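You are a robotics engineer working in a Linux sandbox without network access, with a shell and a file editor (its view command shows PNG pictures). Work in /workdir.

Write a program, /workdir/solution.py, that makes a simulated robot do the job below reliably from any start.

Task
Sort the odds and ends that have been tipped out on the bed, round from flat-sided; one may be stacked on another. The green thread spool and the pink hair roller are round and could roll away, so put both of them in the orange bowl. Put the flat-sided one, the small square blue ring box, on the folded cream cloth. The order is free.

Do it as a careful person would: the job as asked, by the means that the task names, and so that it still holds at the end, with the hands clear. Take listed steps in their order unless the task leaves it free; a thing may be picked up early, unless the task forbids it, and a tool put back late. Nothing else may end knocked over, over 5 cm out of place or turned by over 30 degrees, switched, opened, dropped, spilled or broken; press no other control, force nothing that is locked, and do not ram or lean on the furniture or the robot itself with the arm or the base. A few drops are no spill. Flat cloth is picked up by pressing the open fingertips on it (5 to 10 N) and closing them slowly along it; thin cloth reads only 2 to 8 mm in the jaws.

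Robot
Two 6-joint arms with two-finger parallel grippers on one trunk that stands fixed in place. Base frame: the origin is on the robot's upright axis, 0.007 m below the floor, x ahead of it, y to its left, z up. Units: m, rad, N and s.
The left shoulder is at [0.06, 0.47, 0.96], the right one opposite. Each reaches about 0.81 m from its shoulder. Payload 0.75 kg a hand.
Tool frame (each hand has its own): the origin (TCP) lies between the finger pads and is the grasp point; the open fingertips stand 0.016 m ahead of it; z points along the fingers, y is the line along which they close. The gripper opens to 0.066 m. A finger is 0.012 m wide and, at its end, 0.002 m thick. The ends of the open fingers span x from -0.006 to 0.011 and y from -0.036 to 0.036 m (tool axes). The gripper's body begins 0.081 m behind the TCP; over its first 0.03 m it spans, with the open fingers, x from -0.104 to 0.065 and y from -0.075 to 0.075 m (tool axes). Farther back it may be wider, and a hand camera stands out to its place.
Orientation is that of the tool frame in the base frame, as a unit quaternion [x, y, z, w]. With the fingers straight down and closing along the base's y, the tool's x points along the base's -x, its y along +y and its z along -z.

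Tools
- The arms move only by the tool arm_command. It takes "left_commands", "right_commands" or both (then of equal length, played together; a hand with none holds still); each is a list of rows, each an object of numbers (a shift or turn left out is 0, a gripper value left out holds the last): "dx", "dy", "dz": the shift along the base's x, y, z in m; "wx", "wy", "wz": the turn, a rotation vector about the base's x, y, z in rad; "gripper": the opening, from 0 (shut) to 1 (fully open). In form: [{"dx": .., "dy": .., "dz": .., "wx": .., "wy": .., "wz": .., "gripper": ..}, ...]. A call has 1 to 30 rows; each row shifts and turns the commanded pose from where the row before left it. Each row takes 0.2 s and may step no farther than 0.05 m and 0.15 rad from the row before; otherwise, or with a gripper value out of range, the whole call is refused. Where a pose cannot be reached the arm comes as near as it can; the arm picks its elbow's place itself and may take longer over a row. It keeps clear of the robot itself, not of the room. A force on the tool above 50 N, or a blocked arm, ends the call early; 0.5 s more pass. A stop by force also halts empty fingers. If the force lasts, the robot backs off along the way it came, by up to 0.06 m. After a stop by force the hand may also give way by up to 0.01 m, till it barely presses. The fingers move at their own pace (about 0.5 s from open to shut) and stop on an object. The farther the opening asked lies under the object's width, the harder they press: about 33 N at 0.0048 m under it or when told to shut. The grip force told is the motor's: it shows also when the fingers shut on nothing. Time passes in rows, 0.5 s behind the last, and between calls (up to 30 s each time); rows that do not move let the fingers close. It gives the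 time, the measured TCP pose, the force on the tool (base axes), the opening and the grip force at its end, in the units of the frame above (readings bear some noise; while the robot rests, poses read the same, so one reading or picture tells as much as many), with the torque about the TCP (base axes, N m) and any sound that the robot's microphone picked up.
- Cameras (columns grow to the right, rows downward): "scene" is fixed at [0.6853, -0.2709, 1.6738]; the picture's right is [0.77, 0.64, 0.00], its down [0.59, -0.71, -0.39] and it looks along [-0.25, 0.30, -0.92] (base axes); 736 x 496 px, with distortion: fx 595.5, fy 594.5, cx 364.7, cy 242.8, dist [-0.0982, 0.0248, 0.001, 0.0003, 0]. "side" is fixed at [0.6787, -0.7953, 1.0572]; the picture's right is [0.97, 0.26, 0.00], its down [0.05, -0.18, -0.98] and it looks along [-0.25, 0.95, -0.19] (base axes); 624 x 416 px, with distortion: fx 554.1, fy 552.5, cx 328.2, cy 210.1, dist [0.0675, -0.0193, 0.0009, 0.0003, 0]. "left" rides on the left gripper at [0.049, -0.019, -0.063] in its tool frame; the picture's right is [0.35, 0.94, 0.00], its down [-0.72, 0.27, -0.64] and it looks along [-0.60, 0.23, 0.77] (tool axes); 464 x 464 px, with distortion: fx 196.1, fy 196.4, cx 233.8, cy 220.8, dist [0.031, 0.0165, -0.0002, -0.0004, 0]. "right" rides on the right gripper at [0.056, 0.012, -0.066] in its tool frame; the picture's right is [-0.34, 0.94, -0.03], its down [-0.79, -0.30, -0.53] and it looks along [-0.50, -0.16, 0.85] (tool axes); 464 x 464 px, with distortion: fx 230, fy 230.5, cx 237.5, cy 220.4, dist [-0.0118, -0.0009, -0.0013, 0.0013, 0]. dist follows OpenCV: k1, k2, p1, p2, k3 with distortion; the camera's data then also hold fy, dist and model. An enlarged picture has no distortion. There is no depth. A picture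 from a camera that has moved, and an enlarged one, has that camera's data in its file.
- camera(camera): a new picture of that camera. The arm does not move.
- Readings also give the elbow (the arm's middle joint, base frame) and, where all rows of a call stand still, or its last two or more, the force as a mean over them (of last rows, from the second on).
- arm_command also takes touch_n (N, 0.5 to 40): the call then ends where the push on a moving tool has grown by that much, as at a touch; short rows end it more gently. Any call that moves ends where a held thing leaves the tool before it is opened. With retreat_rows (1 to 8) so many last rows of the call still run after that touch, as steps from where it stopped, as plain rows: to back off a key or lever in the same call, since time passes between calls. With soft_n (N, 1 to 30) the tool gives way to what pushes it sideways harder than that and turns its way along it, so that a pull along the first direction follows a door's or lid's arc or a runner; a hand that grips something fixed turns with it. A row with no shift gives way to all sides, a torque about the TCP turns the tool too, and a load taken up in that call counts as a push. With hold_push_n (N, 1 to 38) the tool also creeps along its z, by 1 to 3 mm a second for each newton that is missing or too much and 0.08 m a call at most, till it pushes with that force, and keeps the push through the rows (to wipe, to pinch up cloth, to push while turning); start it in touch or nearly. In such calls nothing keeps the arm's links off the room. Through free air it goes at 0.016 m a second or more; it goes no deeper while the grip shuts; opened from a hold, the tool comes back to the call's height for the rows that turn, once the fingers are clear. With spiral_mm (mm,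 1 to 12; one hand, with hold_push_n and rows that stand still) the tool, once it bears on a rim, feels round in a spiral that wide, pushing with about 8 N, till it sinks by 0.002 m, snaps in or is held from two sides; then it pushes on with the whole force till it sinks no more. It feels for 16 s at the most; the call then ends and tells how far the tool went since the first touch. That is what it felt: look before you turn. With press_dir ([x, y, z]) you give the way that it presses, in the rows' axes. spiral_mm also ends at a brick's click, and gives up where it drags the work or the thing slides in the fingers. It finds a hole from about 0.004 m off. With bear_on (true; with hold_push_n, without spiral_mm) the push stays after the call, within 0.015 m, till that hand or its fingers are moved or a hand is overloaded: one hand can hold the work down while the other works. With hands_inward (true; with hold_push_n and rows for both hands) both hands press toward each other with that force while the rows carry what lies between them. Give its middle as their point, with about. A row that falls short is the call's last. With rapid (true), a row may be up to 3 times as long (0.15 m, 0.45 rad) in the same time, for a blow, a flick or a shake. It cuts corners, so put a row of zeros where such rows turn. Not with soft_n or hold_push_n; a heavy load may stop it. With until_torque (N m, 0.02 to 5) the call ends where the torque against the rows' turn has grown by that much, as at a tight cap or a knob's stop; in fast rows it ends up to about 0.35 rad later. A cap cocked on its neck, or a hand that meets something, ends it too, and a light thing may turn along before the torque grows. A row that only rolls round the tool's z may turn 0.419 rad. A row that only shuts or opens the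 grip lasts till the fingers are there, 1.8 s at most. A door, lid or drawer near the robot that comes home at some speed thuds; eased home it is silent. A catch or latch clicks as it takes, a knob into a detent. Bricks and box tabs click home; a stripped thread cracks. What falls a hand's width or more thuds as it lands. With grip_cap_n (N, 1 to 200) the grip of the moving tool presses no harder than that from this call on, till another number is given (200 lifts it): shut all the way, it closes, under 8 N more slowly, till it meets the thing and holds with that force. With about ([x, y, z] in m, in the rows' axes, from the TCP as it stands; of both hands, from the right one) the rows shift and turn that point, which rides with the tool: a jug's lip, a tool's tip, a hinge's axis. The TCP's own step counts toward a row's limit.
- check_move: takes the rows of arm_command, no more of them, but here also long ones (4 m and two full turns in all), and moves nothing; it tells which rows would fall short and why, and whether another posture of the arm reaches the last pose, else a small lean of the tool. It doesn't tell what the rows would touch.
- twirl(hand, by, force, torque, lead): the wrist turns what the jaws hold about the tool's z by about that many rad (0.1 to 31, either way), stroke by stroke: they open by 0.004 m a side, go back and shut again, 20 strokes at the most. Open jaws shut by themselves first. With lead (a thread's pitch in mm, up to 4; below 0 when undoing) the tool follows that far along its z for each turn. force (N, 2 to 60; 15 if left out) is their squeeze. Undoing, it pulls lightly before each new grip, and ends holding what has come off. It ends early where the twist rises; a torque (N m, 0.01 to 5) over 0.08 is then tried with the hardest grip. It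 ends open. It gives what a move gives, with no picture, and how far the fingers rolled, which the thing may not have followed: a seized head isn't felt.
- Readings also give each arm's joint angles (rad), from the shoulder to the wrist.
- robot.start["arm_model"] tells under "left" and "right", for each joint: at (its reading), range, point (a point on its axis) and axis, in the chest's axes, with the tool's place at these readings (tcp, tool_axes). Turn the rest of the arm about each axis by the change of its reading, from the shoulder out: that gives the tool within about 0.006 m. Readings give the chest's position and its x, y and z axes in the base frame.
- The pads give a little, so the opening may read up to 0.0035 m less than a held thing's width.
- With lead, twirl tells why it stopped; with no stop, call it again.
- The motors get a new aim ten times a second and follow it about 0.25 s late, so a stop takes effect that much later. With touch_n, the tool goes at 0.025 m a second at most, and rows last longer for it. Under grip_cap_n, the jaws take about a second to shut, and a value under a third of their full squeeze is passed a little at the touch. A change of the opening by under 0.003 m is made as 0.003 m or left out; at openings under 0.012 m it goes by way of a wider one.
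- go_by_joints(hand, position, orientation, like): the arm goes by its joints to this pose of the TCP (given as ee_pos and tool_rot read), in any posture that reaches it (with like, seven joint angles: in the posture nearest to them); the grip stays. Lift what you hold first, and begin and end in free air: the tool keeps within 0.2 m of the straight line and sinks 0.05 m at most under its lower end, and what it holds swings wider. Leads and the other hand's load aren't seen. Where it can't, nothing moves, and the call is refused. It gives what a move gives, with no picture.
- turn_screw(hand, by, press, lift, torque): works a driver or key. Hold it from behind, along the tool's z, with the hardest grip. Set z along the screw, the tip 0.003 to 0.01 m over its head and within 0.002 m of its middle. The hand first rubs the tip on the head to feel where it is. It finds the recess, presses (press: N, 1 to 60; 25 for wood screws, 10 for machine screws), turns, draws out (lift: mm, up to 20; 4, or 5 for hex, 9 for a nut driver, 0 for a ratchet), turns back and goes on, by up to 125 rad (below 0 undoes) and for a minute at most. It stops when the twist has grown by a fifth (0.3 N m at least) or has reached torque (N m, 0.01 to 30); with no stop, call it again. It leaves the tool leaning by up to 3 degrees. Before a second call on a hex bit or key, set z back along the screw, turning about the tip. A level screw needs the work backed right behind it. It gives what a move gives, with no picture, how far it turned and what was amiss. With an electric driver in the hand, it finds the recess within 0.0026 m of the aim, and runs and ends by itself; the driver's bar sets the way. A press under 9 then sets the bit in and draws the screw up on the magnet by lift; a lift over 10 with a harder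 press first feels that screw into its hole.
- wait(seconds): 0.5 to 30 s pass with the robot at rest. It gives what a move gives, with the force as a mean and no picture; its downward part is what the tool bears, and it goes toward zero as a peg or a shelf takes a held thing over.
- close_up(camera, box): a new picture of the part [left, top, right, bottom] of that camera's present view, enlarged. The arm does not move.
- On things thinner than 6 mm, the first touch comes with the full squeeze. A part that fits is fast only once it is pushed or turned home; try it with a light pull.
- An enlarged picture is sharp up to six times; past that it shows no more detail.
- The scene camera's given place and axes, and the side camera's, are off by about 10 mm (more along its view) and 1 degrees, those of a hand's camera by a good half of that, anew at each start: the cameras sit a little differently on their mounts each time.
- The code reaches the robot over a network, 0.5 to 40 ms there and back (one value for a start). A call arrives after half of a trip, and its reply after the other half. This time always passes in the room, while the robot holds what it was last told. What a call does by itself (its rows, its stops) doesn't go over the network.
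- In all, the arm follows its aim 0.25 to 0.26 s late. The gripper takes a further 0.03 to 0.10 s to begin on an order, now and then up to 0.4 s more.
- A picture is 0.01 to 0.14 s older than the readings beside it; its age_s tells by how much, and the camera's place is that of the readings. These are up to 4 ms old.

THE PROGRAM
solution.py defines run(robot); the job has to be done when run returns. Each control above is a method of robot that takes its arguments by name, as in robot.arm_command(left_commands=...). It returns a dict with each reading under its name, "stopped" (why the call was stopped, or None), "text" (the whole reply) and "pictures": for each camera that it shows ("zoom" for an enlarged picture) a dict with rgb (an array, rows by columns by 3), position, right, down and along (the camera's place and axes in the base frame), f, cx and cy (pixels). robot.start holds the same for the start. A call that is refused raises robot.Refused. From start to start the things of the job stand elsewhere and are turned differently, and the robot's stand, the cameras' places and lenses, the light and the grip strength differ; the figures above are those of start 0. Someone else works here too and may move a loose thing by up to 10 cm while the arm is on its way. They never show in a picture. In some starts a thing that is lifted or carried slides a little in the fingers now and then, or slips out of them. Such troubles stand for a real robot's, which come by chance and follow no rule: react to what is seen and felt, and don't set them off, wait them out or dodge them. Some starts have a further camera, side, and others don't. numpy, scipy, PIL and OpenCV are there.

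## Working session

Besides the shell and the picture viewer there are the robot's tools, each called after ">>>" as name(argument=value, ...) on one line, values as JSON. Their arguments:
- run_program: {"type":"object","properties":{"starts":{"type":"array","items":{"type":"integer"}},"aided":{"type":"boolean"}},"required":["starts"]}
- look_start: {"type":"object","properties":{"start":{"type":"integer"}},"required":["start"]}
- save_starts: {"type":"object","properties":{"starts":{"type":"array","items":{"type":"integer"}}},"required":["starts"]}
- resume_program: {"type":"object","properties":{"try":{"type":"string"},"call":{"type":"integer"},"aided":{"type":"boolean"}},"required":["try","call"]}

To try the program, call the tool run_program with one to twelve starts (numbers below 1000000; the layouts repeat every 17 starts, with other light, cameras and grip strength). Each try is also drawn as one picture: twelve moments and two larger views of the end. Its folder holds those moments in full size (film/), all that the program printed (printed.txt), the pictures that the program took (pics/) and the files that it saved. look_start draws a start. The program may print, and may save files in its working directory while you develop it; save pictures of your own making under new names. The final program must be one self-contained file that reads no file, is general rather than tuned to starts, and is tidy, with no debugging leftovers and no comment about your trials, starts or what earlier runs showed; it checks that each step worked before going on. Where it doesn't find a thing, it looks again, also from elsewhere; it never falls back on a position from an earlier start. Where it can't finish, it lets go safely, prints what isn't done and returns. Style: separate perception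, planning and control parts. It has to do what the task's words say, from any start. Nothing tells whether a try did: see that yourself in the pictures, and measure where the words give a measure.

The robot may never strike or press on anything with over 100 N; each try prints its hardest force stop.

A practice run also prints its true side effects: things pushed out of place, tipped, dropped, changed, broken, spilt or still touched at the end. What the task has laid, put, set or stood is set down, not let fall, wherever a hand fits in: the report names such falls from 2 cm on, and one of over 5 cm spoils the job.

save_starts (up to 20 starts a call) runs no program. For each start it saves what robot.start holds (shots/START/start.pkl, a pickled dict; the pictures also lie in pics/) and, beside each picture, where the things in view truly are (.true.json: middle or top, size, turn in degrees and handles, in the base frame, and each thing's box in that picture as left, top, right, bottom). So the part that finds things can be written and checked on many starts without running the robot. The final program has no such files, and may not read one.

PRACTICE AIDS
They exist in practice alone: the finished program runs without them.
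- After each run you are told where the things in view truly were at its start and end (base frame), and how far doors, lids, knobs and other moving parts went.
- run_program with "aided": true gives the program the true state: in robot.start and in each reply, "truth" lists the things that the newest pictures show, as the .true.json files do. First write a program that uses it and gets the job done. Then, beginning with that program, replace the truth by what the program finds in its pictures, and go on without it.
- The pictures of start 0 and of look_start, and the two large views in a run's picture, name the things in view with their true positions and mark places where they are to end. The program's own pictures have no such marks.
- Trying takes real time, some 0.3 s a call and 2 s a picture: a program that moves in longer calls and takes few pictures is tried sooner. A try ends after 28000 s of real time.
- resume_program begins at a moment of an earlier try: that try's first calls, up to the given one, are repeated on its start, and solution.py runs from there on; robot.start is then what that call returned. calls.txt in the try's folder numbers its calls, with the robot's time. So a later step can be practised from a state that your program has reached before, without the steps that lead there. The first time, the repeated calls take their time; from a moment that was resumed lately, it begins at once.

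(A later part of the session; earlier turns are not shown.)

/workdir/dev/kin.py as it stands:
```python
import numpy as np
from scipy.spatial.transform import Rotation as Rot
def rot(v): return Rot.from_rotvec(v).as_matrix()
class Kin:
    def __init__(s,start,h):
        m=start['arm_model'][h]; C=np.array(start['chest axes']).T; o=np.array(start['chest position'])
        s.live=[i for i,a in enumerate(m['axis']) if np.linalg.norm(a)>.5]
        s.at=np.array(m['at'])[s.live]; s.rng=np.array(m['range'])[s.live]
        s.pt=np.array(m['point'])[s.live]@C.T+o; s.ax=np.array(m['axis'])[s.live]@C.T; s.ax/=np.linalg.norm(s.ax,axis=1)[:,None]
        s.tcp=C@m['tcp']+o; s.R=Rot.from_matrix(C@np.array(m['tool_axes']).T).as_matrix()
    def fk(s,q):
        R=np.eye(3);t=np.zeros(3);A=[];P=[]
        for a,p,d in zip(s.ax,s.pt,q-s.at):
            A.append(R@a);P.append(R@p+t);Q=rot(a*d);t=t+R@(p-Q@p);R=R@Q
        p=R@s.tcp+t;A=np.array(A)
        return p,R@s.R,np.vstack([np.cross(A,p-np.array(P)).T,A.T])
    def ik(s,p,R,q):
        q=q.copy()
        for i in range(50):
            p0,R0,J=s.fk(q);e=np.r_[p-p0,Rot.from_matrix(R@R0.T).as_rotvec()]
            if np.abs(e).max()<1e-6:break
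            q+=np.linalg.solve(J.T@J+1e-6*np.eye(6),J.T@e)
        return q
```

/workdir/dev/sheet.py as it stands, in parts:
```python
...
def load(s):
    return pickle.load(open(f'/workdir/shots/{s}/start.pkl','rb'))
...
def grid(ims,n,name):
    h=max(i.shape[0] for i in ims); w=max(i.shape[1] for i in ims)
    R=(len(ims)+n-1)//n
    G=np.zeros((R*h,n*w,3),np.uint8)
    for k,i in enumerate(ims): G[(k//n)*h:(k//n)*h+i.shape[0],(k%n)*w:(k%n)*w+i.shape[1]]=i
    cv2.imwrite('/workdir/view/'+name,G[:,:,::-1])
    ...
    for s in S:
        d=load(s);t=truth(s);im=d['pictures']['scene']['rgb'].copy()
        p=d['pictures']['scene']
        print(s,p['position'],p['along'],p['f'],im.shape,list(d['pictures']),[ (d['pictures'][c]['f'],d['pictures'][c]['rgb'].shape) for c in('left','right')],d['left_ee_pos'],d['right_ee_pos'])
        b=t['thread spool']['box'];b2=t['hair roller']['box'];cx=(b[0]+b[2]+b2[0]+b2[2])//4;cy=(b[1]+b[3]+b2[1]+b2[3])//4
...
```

>>> run_program(starts=[0,2,3,8,9,29,42,44], aided=true)

```text
start 0: the program ran to its end; ended at 46 s after 47 calls; force stops 0; side effects: none; picture: runs/004_start0/film.png
truly, at the start (base frame, m): thread spool middle [0.552, 0.019, 0.785], turned 6.0 degrees; drip bowl middle [0.607, -0.213, 0.74], turned 4.0 degrees; hair roller middle [0.549, -0.044, 0.744], turned -41.0 degrees; ring box middle [0.551, 0.02, 0.729], turned 3.0 degrees; polishing cloth middle [0.577, 0.212, 0.72], turned 3.0 degrees; ring box lid middle [0.55, 0.019, 0.749], turned to -0.0 degrees (shut 0.0, open 100.0)
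truly, at the end (base frame, m): thread spool middle [0.552, 0.019, 0.785], turned 6.0 degrees; drip bowl middle [0.607, -0.213, 0.74], turned 4.0 degrees; hair roller middle [0.549, -0.044, 0.744], turned -41.0 degrees; ring box middle [0.551, 0.02, 0.729], turned 3.0 degrees; polishing cloth middle [0.577, 0.212, 0.72], turned 3.0 degrees; ring box lid middle [0.55, 0.019, 0.749], turned to -0.0 degrees (shut 0.0, open 100.0); cork middle [0.638, -0.072, 0.715], turned -9.0 degrees
truly, parts that move: ring box lid turns from 0 (shut) to 100 (open) degrees: -0 at the start, -0 to -0 on the way, -0 at the end

start 2: the program ran to its end; ended at 43 s after 47 calls; force stops 0; side effects: none; picture: runs/004_start2/film.png
truly, at the start (base frame, m): thread spool middle [0.418, -0.138, 0.787], turned -4.0 degrees; drip bowl middle [0.423, -0.368, 0.742], turned -13.0 degrees; hair roller middle [0.468, -0.198, 0.747], turned 106.0 degrees; ring box middle [0.419, -0.138, 0.732], turned -7.0 degrees; polishing cloth middle [0.478, 0.047, 0.723], turned -7.0 degrees; ring box lid middle [0.418, -0.138, 0.752], turned to -0.0 degrees (shut 0.0, open 100.0); cork middle [0.509, -0.253, 0.718], turned -44.0 degrees
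truly, at the end (base frame, m): thread spool middle [0.418, -0.138, 0.787], turned -4.0 degrees; drip bowl middle [0.423, -0.368, 0.742], turned -13.0 degrees; hair roller middle [0.468, -0.198, 0.747], turned 106.0 degrees; ring box middle [0.419, -0.138, 0.732], turned -7.0 degrees; polishing cloth middle [0.478, 0.047, 0.723], turned -7.0 degrees; ring box lid middle [0.418, -0.138, 0.752], turned to -0.0 degrees (shut 0.0, open 100.0); cork middle [0.509, -0.253, 0.718], turned -44.0 degrees
truly, parts that move: ring box lid turns from 0 (shut) to 100 (open) degrees: -0 at the start, -0 to -0 on the way, -0 at the end

start 3: the program ran to its end; ended at 43 s after 47 calls; force stops 0; side effects: none; picture: runs/004_start3/film.png
truly, at the start (base frame, m): thread spool middle [0.397, -0.135, 0.781], turned -4.0 degrees; drip bowl middle [0.413, -0.369, 0.736], turned -15.0 degrees; hair roller middle [0.361, -0.213, 0.738], turned -106.0 degrees; ring box middle [0.398, -0.135, 0.725], turned -6.0 degrees; polishing cloth middle [0.453, 0.05, 0.717], turned -6.0 degrees; ring box lid middle [0.397, -0.136, 0.746], turned to -0.0 degrees (shut 0.0, open 100.0); cork middle [0.499, -0.224, 0.713], turned 31.0 degrees
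truly, at the end (base frame, m): thread spool middle [0.397, -0.135, 0.781], turned -4.0 degrees; drip bowl middle [0.413, -0.369, 0.736], turned -15.0 degrees; hair roller middle [0.361, -0.213, 0.738], turned -106.0 degrees; ring box middle [0.398, -0.135, 0.725], turned -6.0 degrees; polishing cloth middle [0.453, 0.05, 0.717], turned -6.0 degrees; ring box lid middle [0.397, -0.136, 0.746], turned to -0.0 degrees (shut 0.0, open 100.0); cork middle [0.499, -0.224, 0.713], turned 31.0 degrees
truly, parts that move: ring box lid turns from 0 (shut) to 100 (open) degrees: -0 at the start, -0 to -0 on the way, -0 at the end

start 8: the program ran to its end; ended at 45 s after 47 calls; force stops 0; side effects: none; picture: runs/004_start8/film.png
truly, at the start (base frame, m): thread spool middle [0.431, -0.11, 0.772], turned -4.0 degrees; drip bowl middle [0.439, -0.344, 0.726], turned -10.0 degrees; hair roller middle [0.44, -0.215, 0.709], turned 151.0 degrees; ring box middle [0.431, -0.109, 0.716], turned -6.0 degrees; polishing cloth middle [0.489, 0.075, 0.708], turned -6.0 degrees; ring box lid middle [0.429, -0.11, 0.736], turned to -0.0 degrees (shut 0.0, open 100.0); cork middle [0.54, -0.216, 0.704], turned -35.0 degrees
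truly, at the end (base frame, m): thread spool middle [0.431, -0.11, 0.772], turned -4.0 degrees; drip bowl middle [0.439, -0.344, 0.726], turned -10.0 degrees; hair roller middle [0.44, -0.215, 0.709], turned 151.0 degrees; ring box middle [0.431, -0.109, 0.716], turned -6.0 degrees; polishing cloth middle [0.489, 0.075, 0.708], turned -6.0 degrees; ring box lid middle [0.429, -0.11, 0.736], turned to -0.0 degrees (shut 0.0, open 100.0); cork middle [0.54, -0.216, 0.704], turned -35.0 degrees
truly, parts that move: ring box lid turns from 0 (shut) to 100 (open) degrees: -0 at the start, -0 to -0 on the way, -0 at the end

start 9: the program ran to its end; ended at 44 s after 47 calls; force stops 0; side effects: none; picture: runs/004_start9/film.png
truly, at the start (base frame, m): thread spool middle [0.471, -0.118, 0.786], turned 2.0 degrees; drip bowl middle [0.499, -0.348, 0.741], turned -2.0 degrees; hair roller middle [0.489, -0.195, 0.744], turned -119.0 degrees; ring box middle [0.471, -0.117, 0.731], turned 0.0 degrees; polishing cloth middle [0.509, 0.073, 0.722], turned 0.0 degrees; cork middle [0.569, -0.219, 0.717], turned -1.0 degrees; ring box lid middle [0.47, -0.118, 0.751], turned to -0.0 degrees (shut 0.0, open 100.0)
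truly, at the end (base frame, m): thread spool middle [0.471, -0.118, 0.786], turned 2.0 degrees; drip bowl middle [0.499, -0.348, 0.741], turned -2.0 degrees; hair roller middle [0.489, -0.195, 0.744], turned -119.0 degrees; ring box middle [0.471, -0.117, 0.731], turned 0.0 degrees; polishing cloth middle [0.509, 0.073, 0.722], turned 0.0 degrees; ring box lid middle [0.47, -0.118, 0.751], turned to -0.0 degrees (shut 0.0, open 100.0); cork middle [0.569, -0.219, 0.717], turned -1.0 degrees
truly, parts that move: ring box lid turns from 0 (shut) to 100 (open) degrees: -0 at the start, -0 to -0 on the way, -0 at the end

start 29: the program ran to its end; ended at 44 s after 47 calls; force stops 0; side effects: none; picture: runs/004_start29/film.png
truly, at the start (base frame, m): thread spool middle [0.471, -0.084, 0.773], turned -2.0 degrees; drip bowl middle [0.498, -0.321, 0.728], turned -3.0 degrees; hair roller middle [0.514, -0.224, 0.705], turned 33.0 degrees; ring box middle [0.472, -0.083, 0.718], turned -4.0 degrees; polishing cloth middle [0.521, 0.104, 0.709], turned -4.0 degrees; ring box lid middle [0.47, -0.083, 0.738], turned to -0.0 degrees (shut 0.0, open 100.0); cork middle [0.57, -0.161, 0.705], turned -17.0 degrees
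truly, at the end (base frame, m): thread spool middle [0.471, -0.084, 0.773], turned -2.0 degrees; drip bowl middle [0.495, -0.323, 0.728], turned -2.0 degrees; hair roller middle [0.514, -0.224, 0.705], turned 33.0 degrees; ring box middle [0.472, -0.083, 0.718], turned -4.0 degrees; polishing cloth middle [0.521, 0.104, 0.709], turned -4.0 degrees; ring box lid middle [0.47, -0.083, 0.738], turned to -0.0 degrees (shut 0.0, open 100.0); cork middle [0.57, -0.161, 0.705], turned -17.0 degrees
truly, parts that move: ring box lid turns from 0 (shut) to 100 (open) degrees: -0 at the start, -0 to -0 on the way, -0 at the end

start 42: the program ran to its end; ended at 45 s after 47 calls; force stops 0; side effects: none; picture: runs/004_start42/film.png
truly, at the start (base frame, m): thread spool middle [0.431, -0.109, 0.772], turned -4.0 degrees; drip bowl middle [0.44, -0.344, 0.727], turned -9.0 degrees; hair roller middle [0.51, -0.202, 0.711], turned 22.0 degrees; ring box middle [0.431, -0.109, 0.716], turned -6.0 degrees; polishing cloth middle [0.489, 0.076, 0.708], turned -6.0 degrees; ring box lid middle [0.429, -0.109, 0.736], turned to -0.0 degrees (shut 0.0, open 100.0); cork middle [0.533, -0.176, 0.704], turned -6.0 degrees
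truly, at the end (base frame, m): thread spool middle [0.431, -0.109, 0.772], turned -4.0 degrees; drip bowl middle [0.44, -0.344, 0.727], turned -9.0 degrees; hair roller middle [0.51, -0.202, 0.711], turned 22.0 degrees; ring box middle [0.431, -0.109, 0.716], turned -6.0 degrees; polishing cloth middle [0.489, 0.076, 0.708], turned -6.0 degrees; ring box lid middle [0.429, -0.109, 0.736], turned to -0.0 degrees (shut 0.0, open 100.0); cork middle [0.533, -0.176, 0.704], turned -6.0 degrees
truly, parts that move: ring box lid turns from 0 (shut) to 100 (open) degrees: -0 at the start, -0 to -0 on the way, -0 at the end

start 44: the program ran to its end; ended at 45 s after 47 calls; force stops 0; side effects: none; picture: runs/004_start44/film.png
truly, at the start (base frame, m): thread spool middle [0.437, 0.092, 0.78], turned 41.0 degrees; drip bowl middle [0.606, -0.064, 0.735], turned 32.0 degrees; hair roller middle [0.47, 0.003, 0.736], turned 163.0 degrees; ring box middle [0.437, 0.093, 0.725], turned 39.0 degrees; polishing cloth middle [0.348, 0.265, 0.716], turned 39.0 degrees; ring box lid middle [0.436, 0.092, 0.745], turned to -0.0 degrees (shut 0.0, open 100.0); cork middle [0.574, 0.089, 0.712], turned 80.0 degrees
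truly, at the end (base frame, m): thread spool middle [0.437, 0.092, 0.78], turned 41.0 degrees; drip bowl middle [0.606, -0.064, 0.735], turned 32.0 degrees; hair roller middle [0.47, 0.003, 0.736], turned 163.0 degrees; ring box middle [0.437, 0.093, 0.725], turned 39.0 degrees; polishing cloth middle [0.348, 0.265, 0.716], turned 39.0 degrees; ring box lid middle [0.436, 0.092, 0.745], turned to -0.0 degrees (shut 0.0, open 100.0); cork middle [0.574, 0.089, 0.712], turned 80.0 degrees
truly, parts that move: ring box lid turns from 0 (shut) to 100 (open) degrees: -0 at the start, -0 to -0 on the way, -0 at the end
```

```bash
cd /workdir/dev; cat > hand.py <<'E'
from sheet import *
from kin import *
ims=[]
for s in (9,8):
    L=pickle.load(open(f'../runs/004_start{s}/log.pkl','rb'))
    for t,r in L:
        if t!='hand': continue
        p=r['pictures']['zoom'];rd=r['reading'];R=Rot.from_quat(rd['left_tool_rot']).as_matrix();c=np.array(rd['left_ee_pos'])
        v=R.T@(p['position']-c);k=0 if abs(v[1])>abs(v[0]) else 1
        print(v)
        a,z=np.meshgrid(np.arange(-.12,.12,.0003),np.arange(-.17,.03,.0003))
        P=c+a[...,None]*R[:,k]+z[...,None]*R[:,2]-p['position'];d=P@p['along']
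        im=cv2.remap(p['rgb'],(p['cx']+p['f']*(P@p['right'])/d).astype('f4'),(p['cy']+p['f']*(P@p['down'])/d).astype('f4'),1)
        im=(255*(im/255.)**.6).astype('u1')
        for x in range(-12,13,2):
            u=int((x/100+.12)/.0003);cv2.line(im,(u,0),(u,999),(0,200,0) if x else (255,0,0),1);cv2.putText(im,str(x),(u+2,660),0,.45,(255,0,0))
        for x in range(-16,3,2):
            u=int((x/100+.17)/.0003);cv2.line(im,(0,u),(999,u),(0,200,0) if x else (255,0,0),1);cv2.putText(im,str(x),(2,u-2),0,.45,(255,0,0))
        cv2.putText(im,'xy'[k],(400,20),0,.8,(255,255,0),2);ims.append(im)
grid(ims,2,'a.png')
E
python3 hand.py
```

```text
[-0.60620932  0.00469497 -0.25592161]
[-0.00341939  0.60285168 -0.26462231]
[-0.56457502  0.00578615 -0.38570834]
[-2.07164735e-04  5.59186672e-01 -3.94136566e-01]
```

View /workdir/view/a.png

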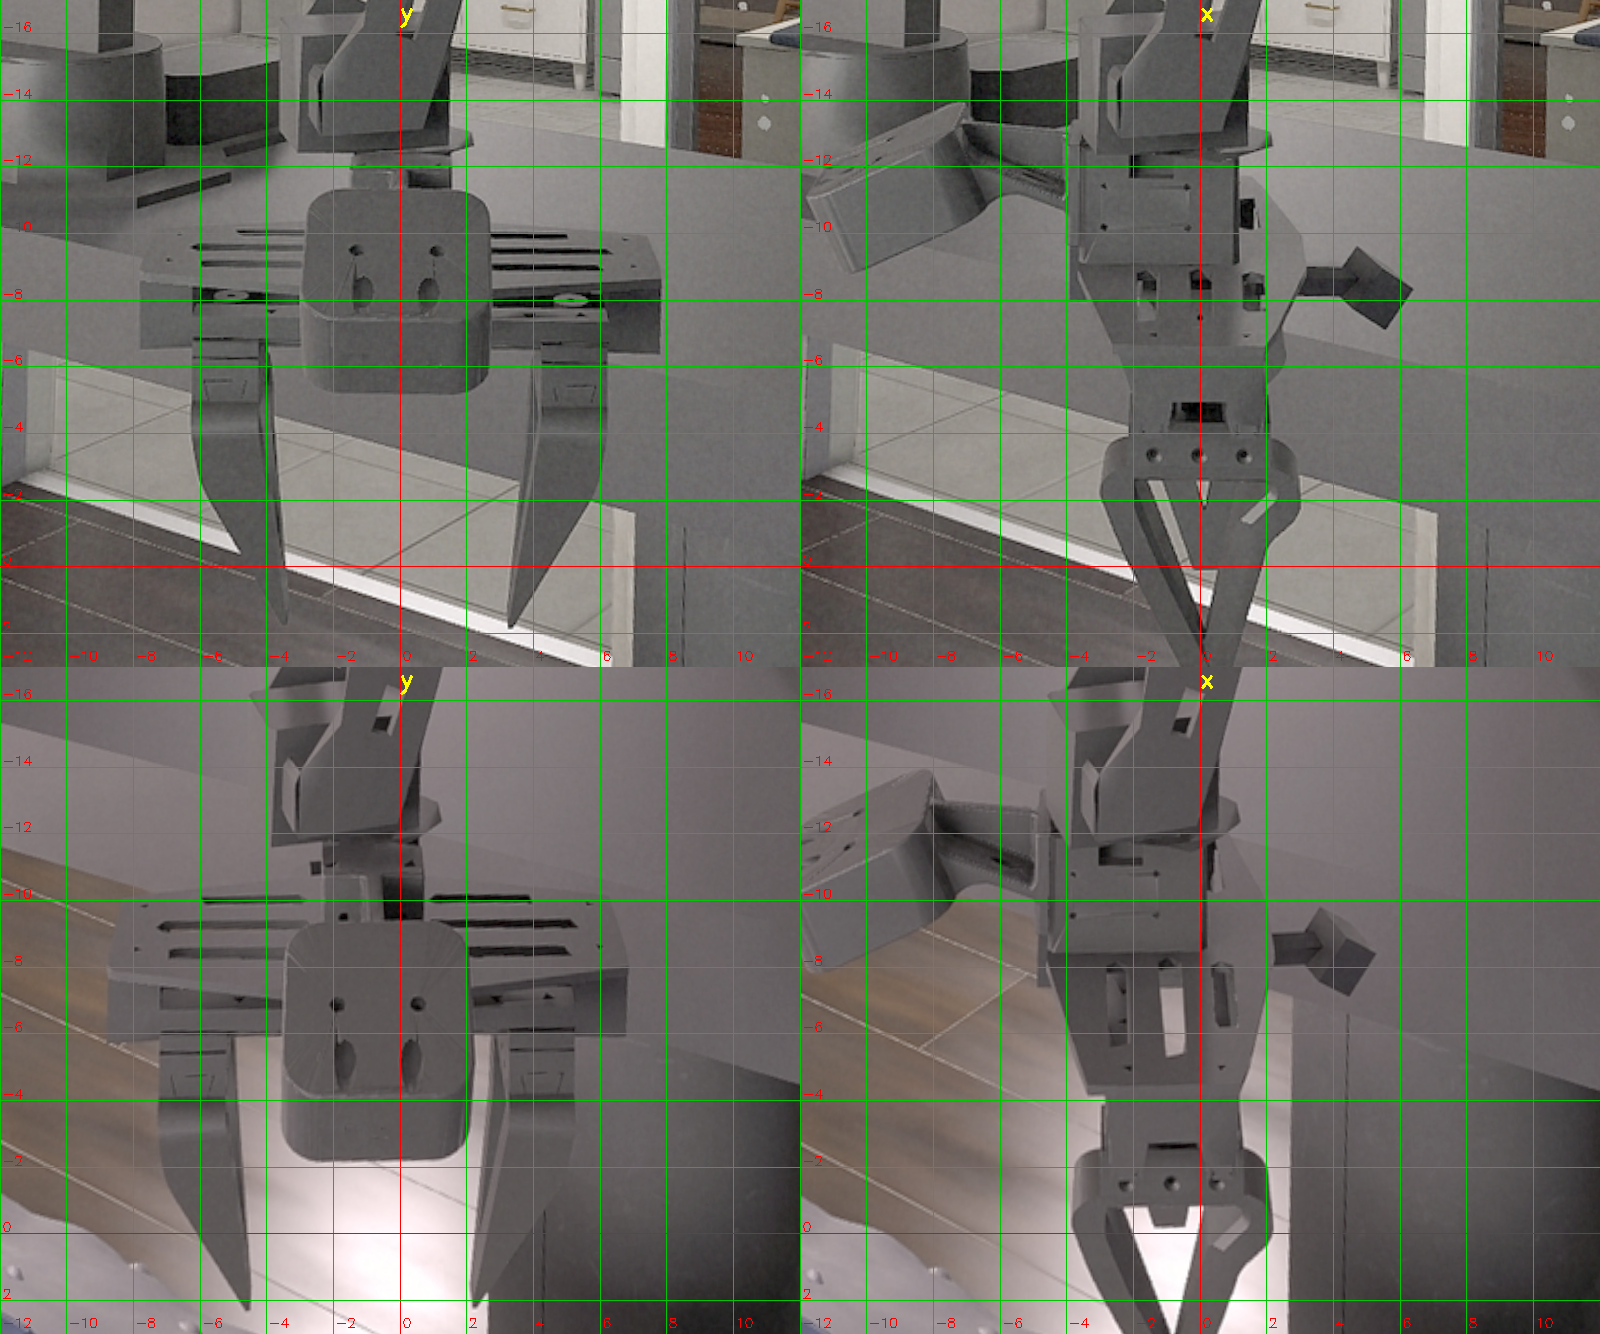

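```bash
cd /workdir/dev; cat > z.py <<'E'
from sheet import *
from kin import *
def proj(p,X):
    Rc=np.array([p['right'],p['down'],p['along']])
    return cv2.projectPoints((np.atleast_2d(X)-p['position'])@Rc.T,np.zeros(3),np.zeros(3),np.array([[p['f'],0,p['cx']],[0,p.get('fy',p['f']),p['cy']],[0,0,1]]),p.get('dist',np.zeros(5)))[0][:,0]
def crop(im,u,k,size=380):
    M=np.array([[size/2/k,0,size/2-u[0]*size/2/k],[0,size/2/k,size/2-u[1]*size/2/k]])
    return cv2.warpAffine(im,M,(size,size),flags=cv2.INTER_CUBIC)
if __name__=='__main__':
    ims=[]
    for s in (9,3,29):
        L=dict(pickle.load(open(f'../runs/004_start{s}/log.pkl','rb')))
        T={t['name']:np.array(t['centre']) for t in L['scene']['truth']}
        r=L['view right thread spool 0.075'];ims.append(cv2.resize(r['pictures']['right']['rgb'],(380,380)))
        r=L['view right hair roller 0.085'];p=r['pictures']['right'];ims.append(crop(p['rgb'],proj(p,T['hair roller'])[0],80))
        r=L['view left thread spool 0.075'];p=r['pictures']['left'];ims.append(crop(p['rgb'],proj(p,T['thread spool']-[0,0,.02])[0],100))
        r=L['view left polishing cloth 0.24'];p=r['pictures']['left'];ims.append(crop(p['rgb'],proj(p,np.array(r['reading']['left_ee_pos']))[0],150))
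    grid(ims,4,'a.png')
E
python3 z.py
```

```text
(no output)
```

View /workdir/view/a.png

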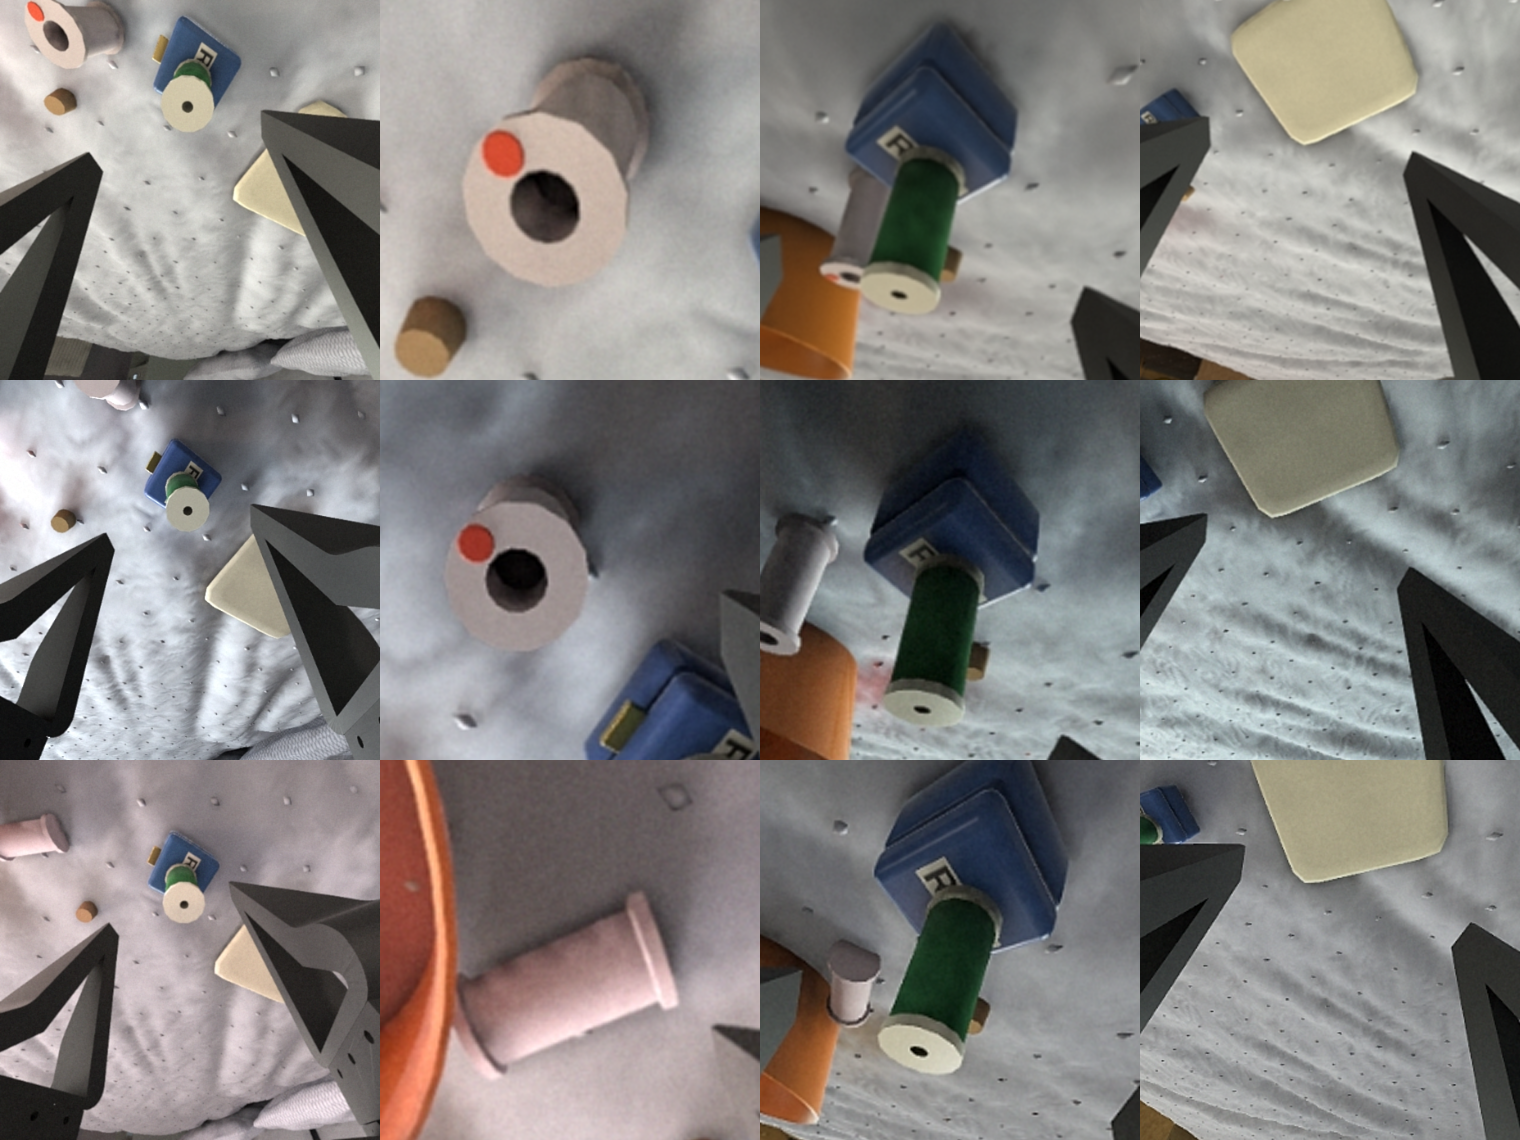

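```bash
cd /workdir/dev; cat > per.py <<'E'
import cv2
import numpy as np
from scipy.spatial.transform import Rotation
UP = np.array([0.0, 0.0, 1.0])

def unit(v):
    v = np.asarray(v, float)
    return v / np.maximum(np.linalg.norm(v, axis=-1, keepdims=True), 1e-12)
def turn(rotvec): return Rotation.from_rotvec(rotvec).as_matrix()
def rotvec(matrix): return Rotation.from_matrix(matrix).as_rotvec()
def swing(a, b):
    axis = np.cross(a, b)
    return turn(unit(axis) * np.arctan2(np.linalg.norm(axis), a @ b))

def ring(radius, z, count=40):
    angle = np.linspace(0, 2 * np.pi, count, endpoint=False)
    return np.c_[radius * np.cos(angle), radius * np.sin(angle), np.full(count, z)]
def drum(radius, z0, z1): return np.vstack([ring(radius, z0), ring(radius, z1)])
def block(size, rounding):
    ball = np.vstack([ring(np.cos(a), np.sin(a), 16) for a in np.radians([-85, -60, -30, -1, 1, 30, 60, 85])]) @ turn(UP*np.pi/16)
    return np.sign(ball) * (np.array(size) / 2 - rounding) + rounding * ball

COLOURS = {
    "orange": ((0.15, 0.45, 9, 10), (0.0, 0.2, 9, 10), 0.5),
    "blue": ((-10, -9, -0.2, -0.03), (-10, -9, -0.25, -0.05), 0.5),
    "green": ((-10, -9, -0.2, -0.03), (-0.03, 0.12, 9, 10), 0.5),
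    "cream": ((-0.15, -0.05, 0.12, 0.22), (0.03, 0.16, 0.45, 0.6), 0.4),
    "pink": ((-0.1, 0.3, 0.32, 0.45), (-0.15, -0.08, 0.16, 0.3), 0.1),
}
SHAPES = {
 'thread spool': [("cream", drum(.0135, -.028, -.025)), ("green", drum(.012, -.025, .025)), ("cream", drum(.0135, .025, .028)), ("dark", ring(.0028,.0281)), ("dark", ring(.0028,-.0281))],
 'hair roller': [("pink", drum(.016, -.03, -.026)), ("pink", drum(.0135, -.026, .026)), ("pink", drum(.016, .026, .03)), ("dark", ring(.0065,.0301))],
 'ring box': [("blue", block((.05,.05,.0405), .004))],
 'drip bowl': [("orange", np.vstack([ring(.057,-.0455,64), ring(.079,.0455,64)]))],
 'polishing cloth': [("cream", block((.142,.162,.012), .006))],
}

class Picture:
    def __init__(self, data):
        self.rgb = cv2.GaussianBlur(np.asarray(data["rgb"], np.float32), (0, 0), 0.7)
        self.size = np.array(self.rgb.shape[1::-1])
        self.eye = np.array(data["position"], float)
        self.axes = Rotation.from_matrix([data["right"], data["down"], data["along"]]).as_matrix()
        self.focal = np.array([data["f"], data.get("fy", data["f"])])
        self.middle = np.array([data["cx"], data["cy"]])
        self.dist = np.array(data.get("dist", np.zeros(5)), float)
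        log = np.log(self.rgb + 8)
        self.light = log.mean(2)
        chroma = log[..., :2] - log[..., 1:]
        sample = chroma[(self.light > np.percentile(self.light, 35)) & (self.rgb.max(2) < 250)]
        count, red, yellow = np.histogram2d(*sample.T, 60, [(-.3, .3)] * 2)
        i, j = np.unravel_index(cv2.GaussianBlur(count, (0, 0), 2).argmax(), count.shape)
        self.white = np.array([red[i], yellow[j]], np.float32) + 0.005
        self.chroma = chroma - self.white
        self.maps = {}
    def colour(self, name):
        if name not in self.maps:
            if name == 'dark': self.maps[name] = -self.light / .4
            else:
                red, yellow, step = COLOURS[name]
                ramp = (0, 1, 1, 0)
                self.maps[name] = (np.interp(self.chroma[..., 0], red, ramp) * np.interp(self.chroma[..., 1], yellow, ramp) / step).astype(np.float32)
        return self.maps[name]
    def project(self, points):
        v = (points - self.eye) @ self.axes.T
        x, y = np.moveaxis(np.clip(v[..., :2] / np.maximum(v[..., 2:], 1e-3), -20, 20), -1, 0)
        k1, k2, p1, p2, k3 = self.dist
        r2 = np.minimum(x * x + y * y, 3.0)
        gain = 1 + r2 * (k1 + r2 * (k2 + r2 * k3))
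        bent = np.stack([x * gain + 2 * p1 * x * y + p2 * (r2 + 2 * x * x), y * gain + 2 * p2 * x * y + p1 * (r2 + 2 * y * y)], -1)
        return bent * self.focal + self.middle
    def ray(self, pixel):
        flat = (np.asarray(pixel, float) - self.middle) / self.focal
        x, y = cv2.undistortPoints(flat.reshape(1, 1, 2), np.eye(3), self.dist)[0, 0]
        return unit(np.array([x, y, 1.0]) @ self.axes)
    def scale(self, point):
        return self.focal[0] / max((point - self.eye) @ self.axes[2], 0.02)

def sample(image, px):
    return cv2.remap(image, px.astype(np.float32), None, cv2.INTER_LINEAR, borderMode=cv2.BORDER_REPLICATE)

class Outline:
    def __init__(self, picture, colour, points):
        px = picture.project(points)
        order = cv2.convexHull(px.astype(np.float32), returnPoints=False)[:, 0]
        order = np.r_[order, order[0]]
        self.colour, self.px, self.points = colour, px[order], points[order]
        self.range = np.linalg.norm(points.mean(0) - picture.eye)
        sides = np.diff(self.px, axis=0)
        self.normals = unit(sides[:, ::-1] * [1, -1])
        self.arc = np.r_[0, np.cumsum(np.linalg.norm(sides, axis=1))]
    def covers(self, px, margin=0.0):
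        return (px @ self.normals.T - (self.px[:-1] * self.normals).sum(1)).max(1) < margin
    def spread(self, spacing):
        count = max(8, int(self.arc[-1] / spacing))
        at = (np.arange(count) + 0.5) * self.arc[-1] / count
        points = np.stack([np.interp(at, self.arc, c) for c in self.points.T], 1)
        return points, self.normals[np.searchsorted(self.arc, at) - 1]

def outlines(picture, parts, p, R):
    return sorted((Outline(picture, c, p + pts @ R.T) for c, pts in parts), key=lambda o: o.range)

def contour(picture, own, hiders, spacing):
    rows = []
    for k, part in enumerate(own):
        points, normals = part.spread(spacing)
        px = picture.project(points)
        shown = np.ones(len(px), bool)
        for nearer in own[:k]:
            shown &= ~nearer.covers(px, 0.5)
        behind = np.full(len(px), "", object)
        for farther in own[:k:-1]:
            behind[farther.covers(px + 1.5 * normals)] = farther.colour
        seen = ((px > 3) & (px < picture.size - 4)).all(1)
        for hider in hiders:
            seen &= ~hider.covers(px, 2.5)
        rows.append([a[shown] for a in (points, normals, np.full(len(px), part.colour, object), behind, seen)])
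    points, normals, inner, outer, seen = (np.concatenate(c) for c in zip(*rows))
    return points[seen], normals[seen], inner[seen], outer[seen], seen.mean()

def find_edges(picture, px, normals, inner, outer, reach):
    step = max(0.7, reach / 8)
    pad = 5
    t = np.arange(-8 - pad, 9 + pad) * step
    line = px[:, None] + t[:, None] * normals[:, None]
    side = (normals[:, ::-1] * [1, -1])[:, None] * max(1, step)
    def profile(image, rows=slice(None)):
        return sum(sample(image, line[rows] + k * side[rows]) for k in (-1, 0, 1)) / 3
    rgb = profile(picture.rgb)
    n = len(t)
    contrast = np.linalg.norm(rgb[:, pad + 1:n - pad + 1] - rgb[:, pad - 1:n - pad - 1], axis=2) / (rgb.mean((1, 2))[:, None] + 30)
    gate = np.full(contrast.shape, 0.5)
    for a, b in set(zip(inner, outer)):
        if a != b:
            rows = (inner == a) & (outer == b)
            signal = profile(picture.colour(a), rows) - (profile(picture.colour(b), rows) if b and a != 'dark' else 0)
            drop = sum(signal[:, pad - k:n - pad - k] - signal[:, pad + k:n - pad + k] for k in range(2, pad + 1)) / (pad - 1)
            gate[rows] = np.clip(0.2 + 0.8 * drop, 0, 1)
    t = t[pad:-pad]
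    strength = gate * contrast / (contrast + 0.1)
    best = (strength * np.exp(-0.5 * (t / reach) ** 2))[:, 1:-1].argmax(1) + 1
    rows = np.arange(len(px))
    for _ in range(2):
        best = np.clip(best + np.stack([contrast[rows, best + k] for k in (-1, 0, 1)]).argmax(0) - 1, 1, len(t) - 2)
    before, at, after = (contrast[rows, best + k] for k in (-1, 0, 1))
    fine = np.clip(0.5 * (after - before) / np.maximum(2 * at - before - after, 1e-6), -0.5, 0.5)
    return t[best] + fine * step, strength[rows, best]

def fit(picture, parts, p, R, hiders=(), reaches=(.005, .004, .003, .002, .0015, .001, .001), sd=(.03, .2)):
    p0, R0 = p, R
    prior = np.diag(np.repeat(1 / np.square(sd), 3))
    for reach in reaches:
        own = outlines(picture, parts, p, R)
        spacing = max(2.0, sum(o.arc[-1] for o in own) / 200)
        points, normals, inner, outer, shown = contour(picture, own, hiders, spacing)
        if len(points) < 12: return None
        px = picture.project(points)
        reach = max(2.0, reach * picture.scale(p))
        offset, strength = find_edges(picture, px, normals, inner, outer, reach)
        slope = np.stack([((picture.project(points + 1e-5 * e) - px) * normals).sum(1) / 1e-5 for e in np.eye(3)], 1)
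        J = np.c_[slope, np.cross(points - p, slope)]
        away = np.r_[p - p0, rotvec(R @ R0.T)]
        change = np.zeros(6)
        for spread in (1.0, 0.6, 0.4):
            miss = offset - J @ change
            weight = strength ** 2 / (1 + (miss / (spread * reach)) ** 2) ** 2 / (0.5 * reach) ** 2
            info = J.T @ (J * weight[:, None])
            change = np.linalg.solve(info + prior, J.T @ (weight * offset) - prior @ away)
        p, R = p + change[:3], turn(change[3:]) @ R
    miss = offset - J @ change
    good = np.minimum(strength / 0.4, 1) * np.exp(-0.5 * (miss / (0.5 * reach)) ** 2)
    return dict(p=p, R=R, info=info, support=good.mean(), shown=shown, px=px, good=good, miss=miss, points=(points - p) @ R, inner=inner, outer=outer, strength=strength)

def slide(picture, parts, p, R, reach):
    """template search"""
    own = outlines(picture, parts, p, R)
    k = picture.scale(p)
    px = np.vstack([o.px for o in own])
    rim = max(2, int(0.004 * k))
    corner = np.floor(px.min(0)).astype(int) - rim - 1
    size = np.ceil(px.max(0)).astype(int) + rim + 2 - corner
    if size.max() > 900: return p, 0
    labels = np.zeros(size[::-1], np.uint8)
    names = sorted({o.colour for o in own})
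    for o in own[::-1]:
        cv2.fillConvexPoly(labels, np.round((o.px - corner) * 16).astype(np.int32), names.index(o.colour) + 1, shift=4)
    around = (cv2.dilate(labels, np.ones((2 * rim + 1,) * 2)) > 0) & (labels == 0)
    r = int(reach * k)
    score = 0
    for i, name in enumerate(names):
        if name == 'dark': continue
        inside = labels == i + 1
        kernel = ((inside - around * inside.sum() / around.sum()) / (labels > 0).sum()).astype(np.float32)
        window = cv2.warpAffine(picture.colour(name), np.c_[np.eye(2), r - corner], tuple(map(int, size + 2 * r)), borderMode=cv2.BORDER_REPLICATE)
        score = score + cv2.matchTemplate(window, kernel, cv2.TM_CCORR)
    _, top, _, at = cv2.minMaxLoc(score)
    ray = picture.ray(picture.project(p) + at - r)
    return picture.eye + ray * np.linalg.norm(p - picture.eye), top
E
cat > t1.py <<'E'
from sheet import *
from per import *
from z import crop
import time
def truepose(T,n):
    t=T[n];p=np.array(t['centre']);R=turn(UP*np.radians(t['yaw']))
    if n in('ring box','thread spool'):
        l=T['ring box lid'];x=-unit(l['axis']);y=unit(np.cross(UP,x));R=np.c_[x,y,np.cross(x,y)]
        if n=='ring box':p=p+R[:,2]*.0078
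    return p,R
def draw(P,f,k,txt,size=230):
    u=P.project(f['p']);im=crop(np.clip(P.rgb,0,255).astype('u1'),u,k,size)
    for x,g in zip(f['px'],f['good']): cv2.circle(im,tuple(np.round((x-u)*size/2/k+size/2).astype(int).tolist()),1,(0,255,0) if g>.5 else (255,0,0),-1)
    cv2.putText(im,txt,(3,14),0,.45,(255,255,0),1);return im
if __name__=='__main__':
  OUT=[];ims={n:[] for n in SHAPES}
  for s in (0,2,3,8,9,29,42,44):
    L=pickle.load(open(f'../runs/004_start{s}/log.pkl','rb'))
    T={t['name']:t for t in dict(L)['scene']['truth']};lie=None
    for tag,r in L:
        if not(tag.startswith('view') or tag.startswith('zoom') or tag=='scene'):continue
        P=Picture(list(r['pictures'].values())[0]);hid=[]
        for n in SHAPES:
            p,R=truepose(T,n);u=P.project(p)
            if not((u>20)&(u<P.size-20)).all():continue
            H=[R]
            if T[n]['tilt']>60: H=[lie] if lie is not None else [turn(UP*a)@turn([0,np.pi/2,0]) for a in np.arange(12)*np.pi/12]
            c=max(((*slide(P,SHAPES[n],p,R,.03+.05*np.linalg.norm(p-P.eye)*tag.startswith('view')),R) for R in H),key=lambda x:x[1])
            big=n in('drip bowl','polishing cloth')
            f=fit(P,SHAPES[n],c[0],c[2],hid if n=='ring box' else [],reaches=(.012,.008)*big+(.005, .004, .003, .002, .0015, .001, .001))
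            if f is None:continue
            if n=='thread spool':hid=outlines(P,SHAPES[n],f['p'],f['R'])
            if T[n]['tilt']>60 and tag=='zoom hair roller': lie=f['R']
            OUT.append(dict(f,s=s,tag=tag,n=n,eye=P.eye,axes=P.axes,true=p,trueR=R,reading=r.get('reading'),k=P.scale(p)))
            if n in tag or(n=='ring box' and 'spool' in tag):
                ims[n].append(draw(P,f,P.scale(p)*(.12 if big else .05),f"{s} {tag[:7]}{tag[-5:]} {f['support']:.2f} {c[1]:.1f}",190))
  pickle.dump(OUT,open('fits.pkl','wb'))
  for n in ims:grid(ims[n][:32],8,n.split()[1]+'.png')
E
time python3 t1.py
```

```text
Traceback (most recent call last):
  File "/workdir/dev/t1.py", line 24, in <module>
    p,R=truepose(T,n);u=P.project(p)
        ~~~~~~~~^^^^^
  File "/workdir/dev/t1.py", line 8, in truepose
    l=T['ring box lid'];x=-unit(l['axis']);y=unit(np.cross(UP,x));R=np.c_[x,y,np.cross(x,y)]
      ~^^^^^^^^^^^^^^^^
KeyError: 'ring box lid'

real	0m0.701s
user	0m0.544s
sys	0m0.147s
```

View /workdir/view/roller.png

```text
The path /workdir/view/roller.png does not exist. Please provide a valid path.
```

View /workdir/view/spool.png

```text
The path /workdir/view/spool.png does not exist. Please provide a valid path.
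```

```bash
cd /workdir/dev; sed -i "s/T={t\['name'\]:t for t in dict(L)\['scene'\]\['truth'\]};lie/T={t['name']:t for _,r in L[::-1] for t in r['truth']};lie/" t1.py; time python3 t1.py
```

```text
real	0m14.847s
user	0m14.821s
sys	0m0.272s
```

View /workdir/view/roller.png

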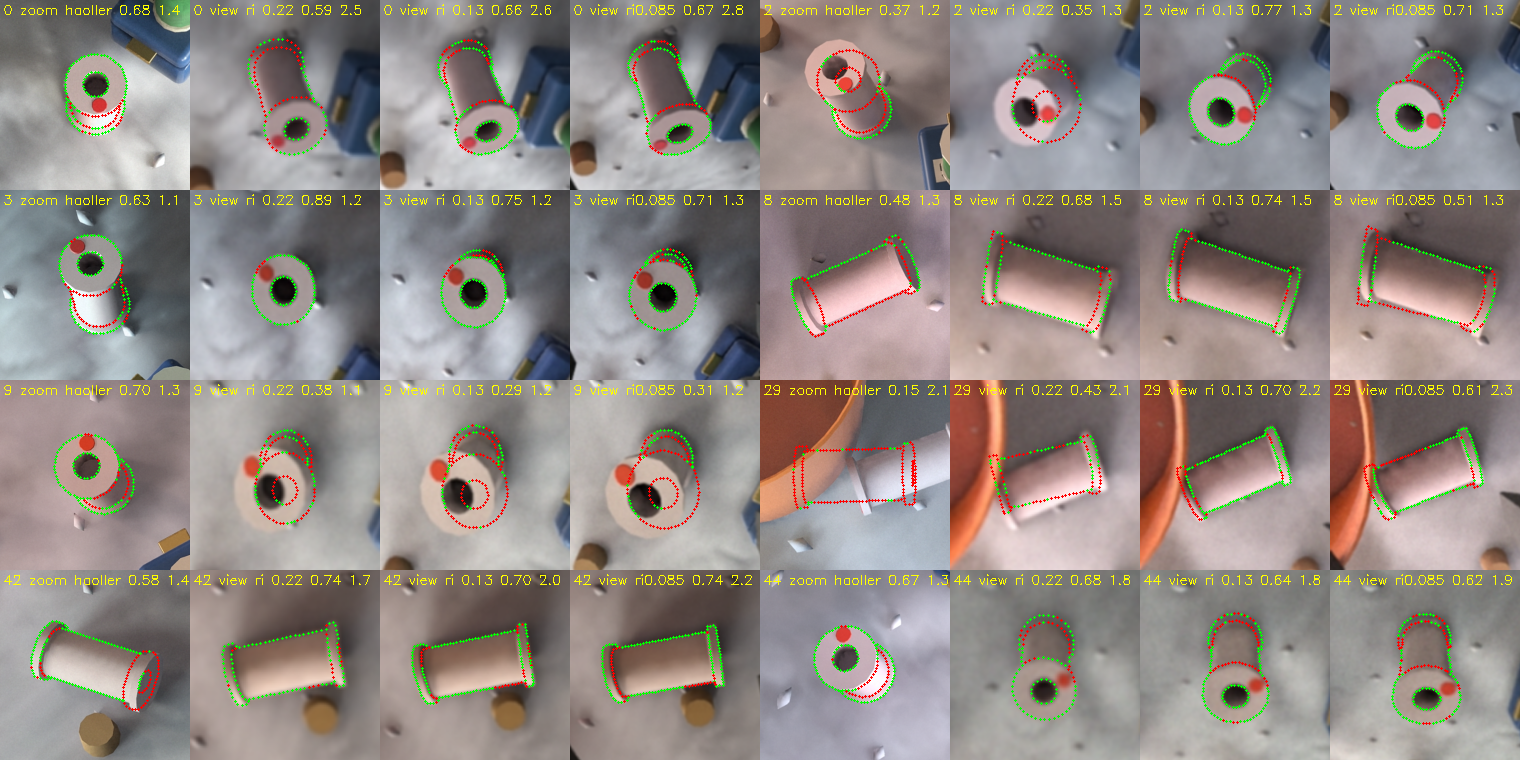

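View /workdir/view/spool.png

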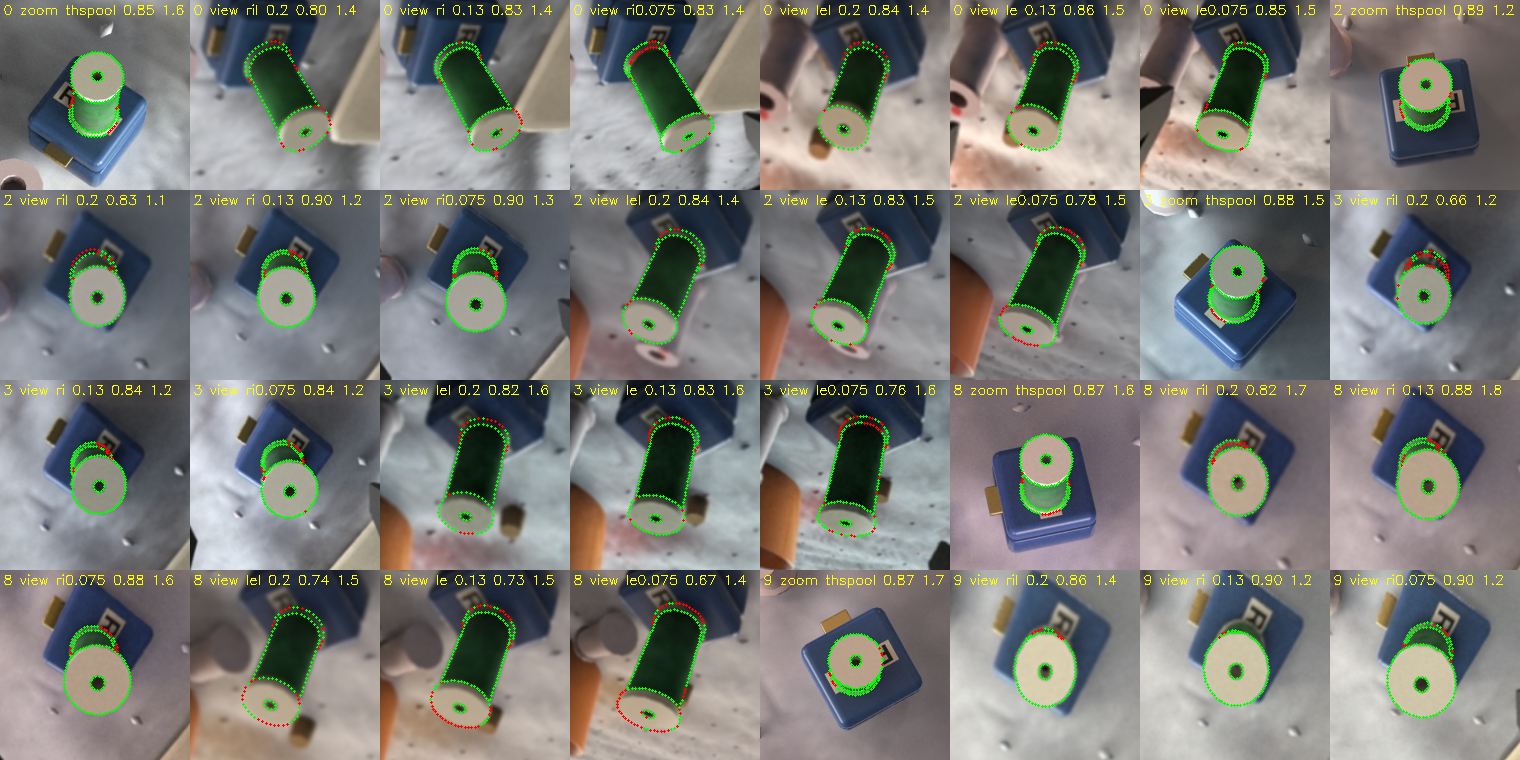

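```bash
cd /workdir/view; python3 -c "
import cv2,numpy as np
cv2.imwrite('a.png',np.vstack([cv2.imread('box.png')[:380],cv2.imread('bowl.png')[:380],cv2.imread('cloth.png')[:380]]))"
```

```text
(no output)
```

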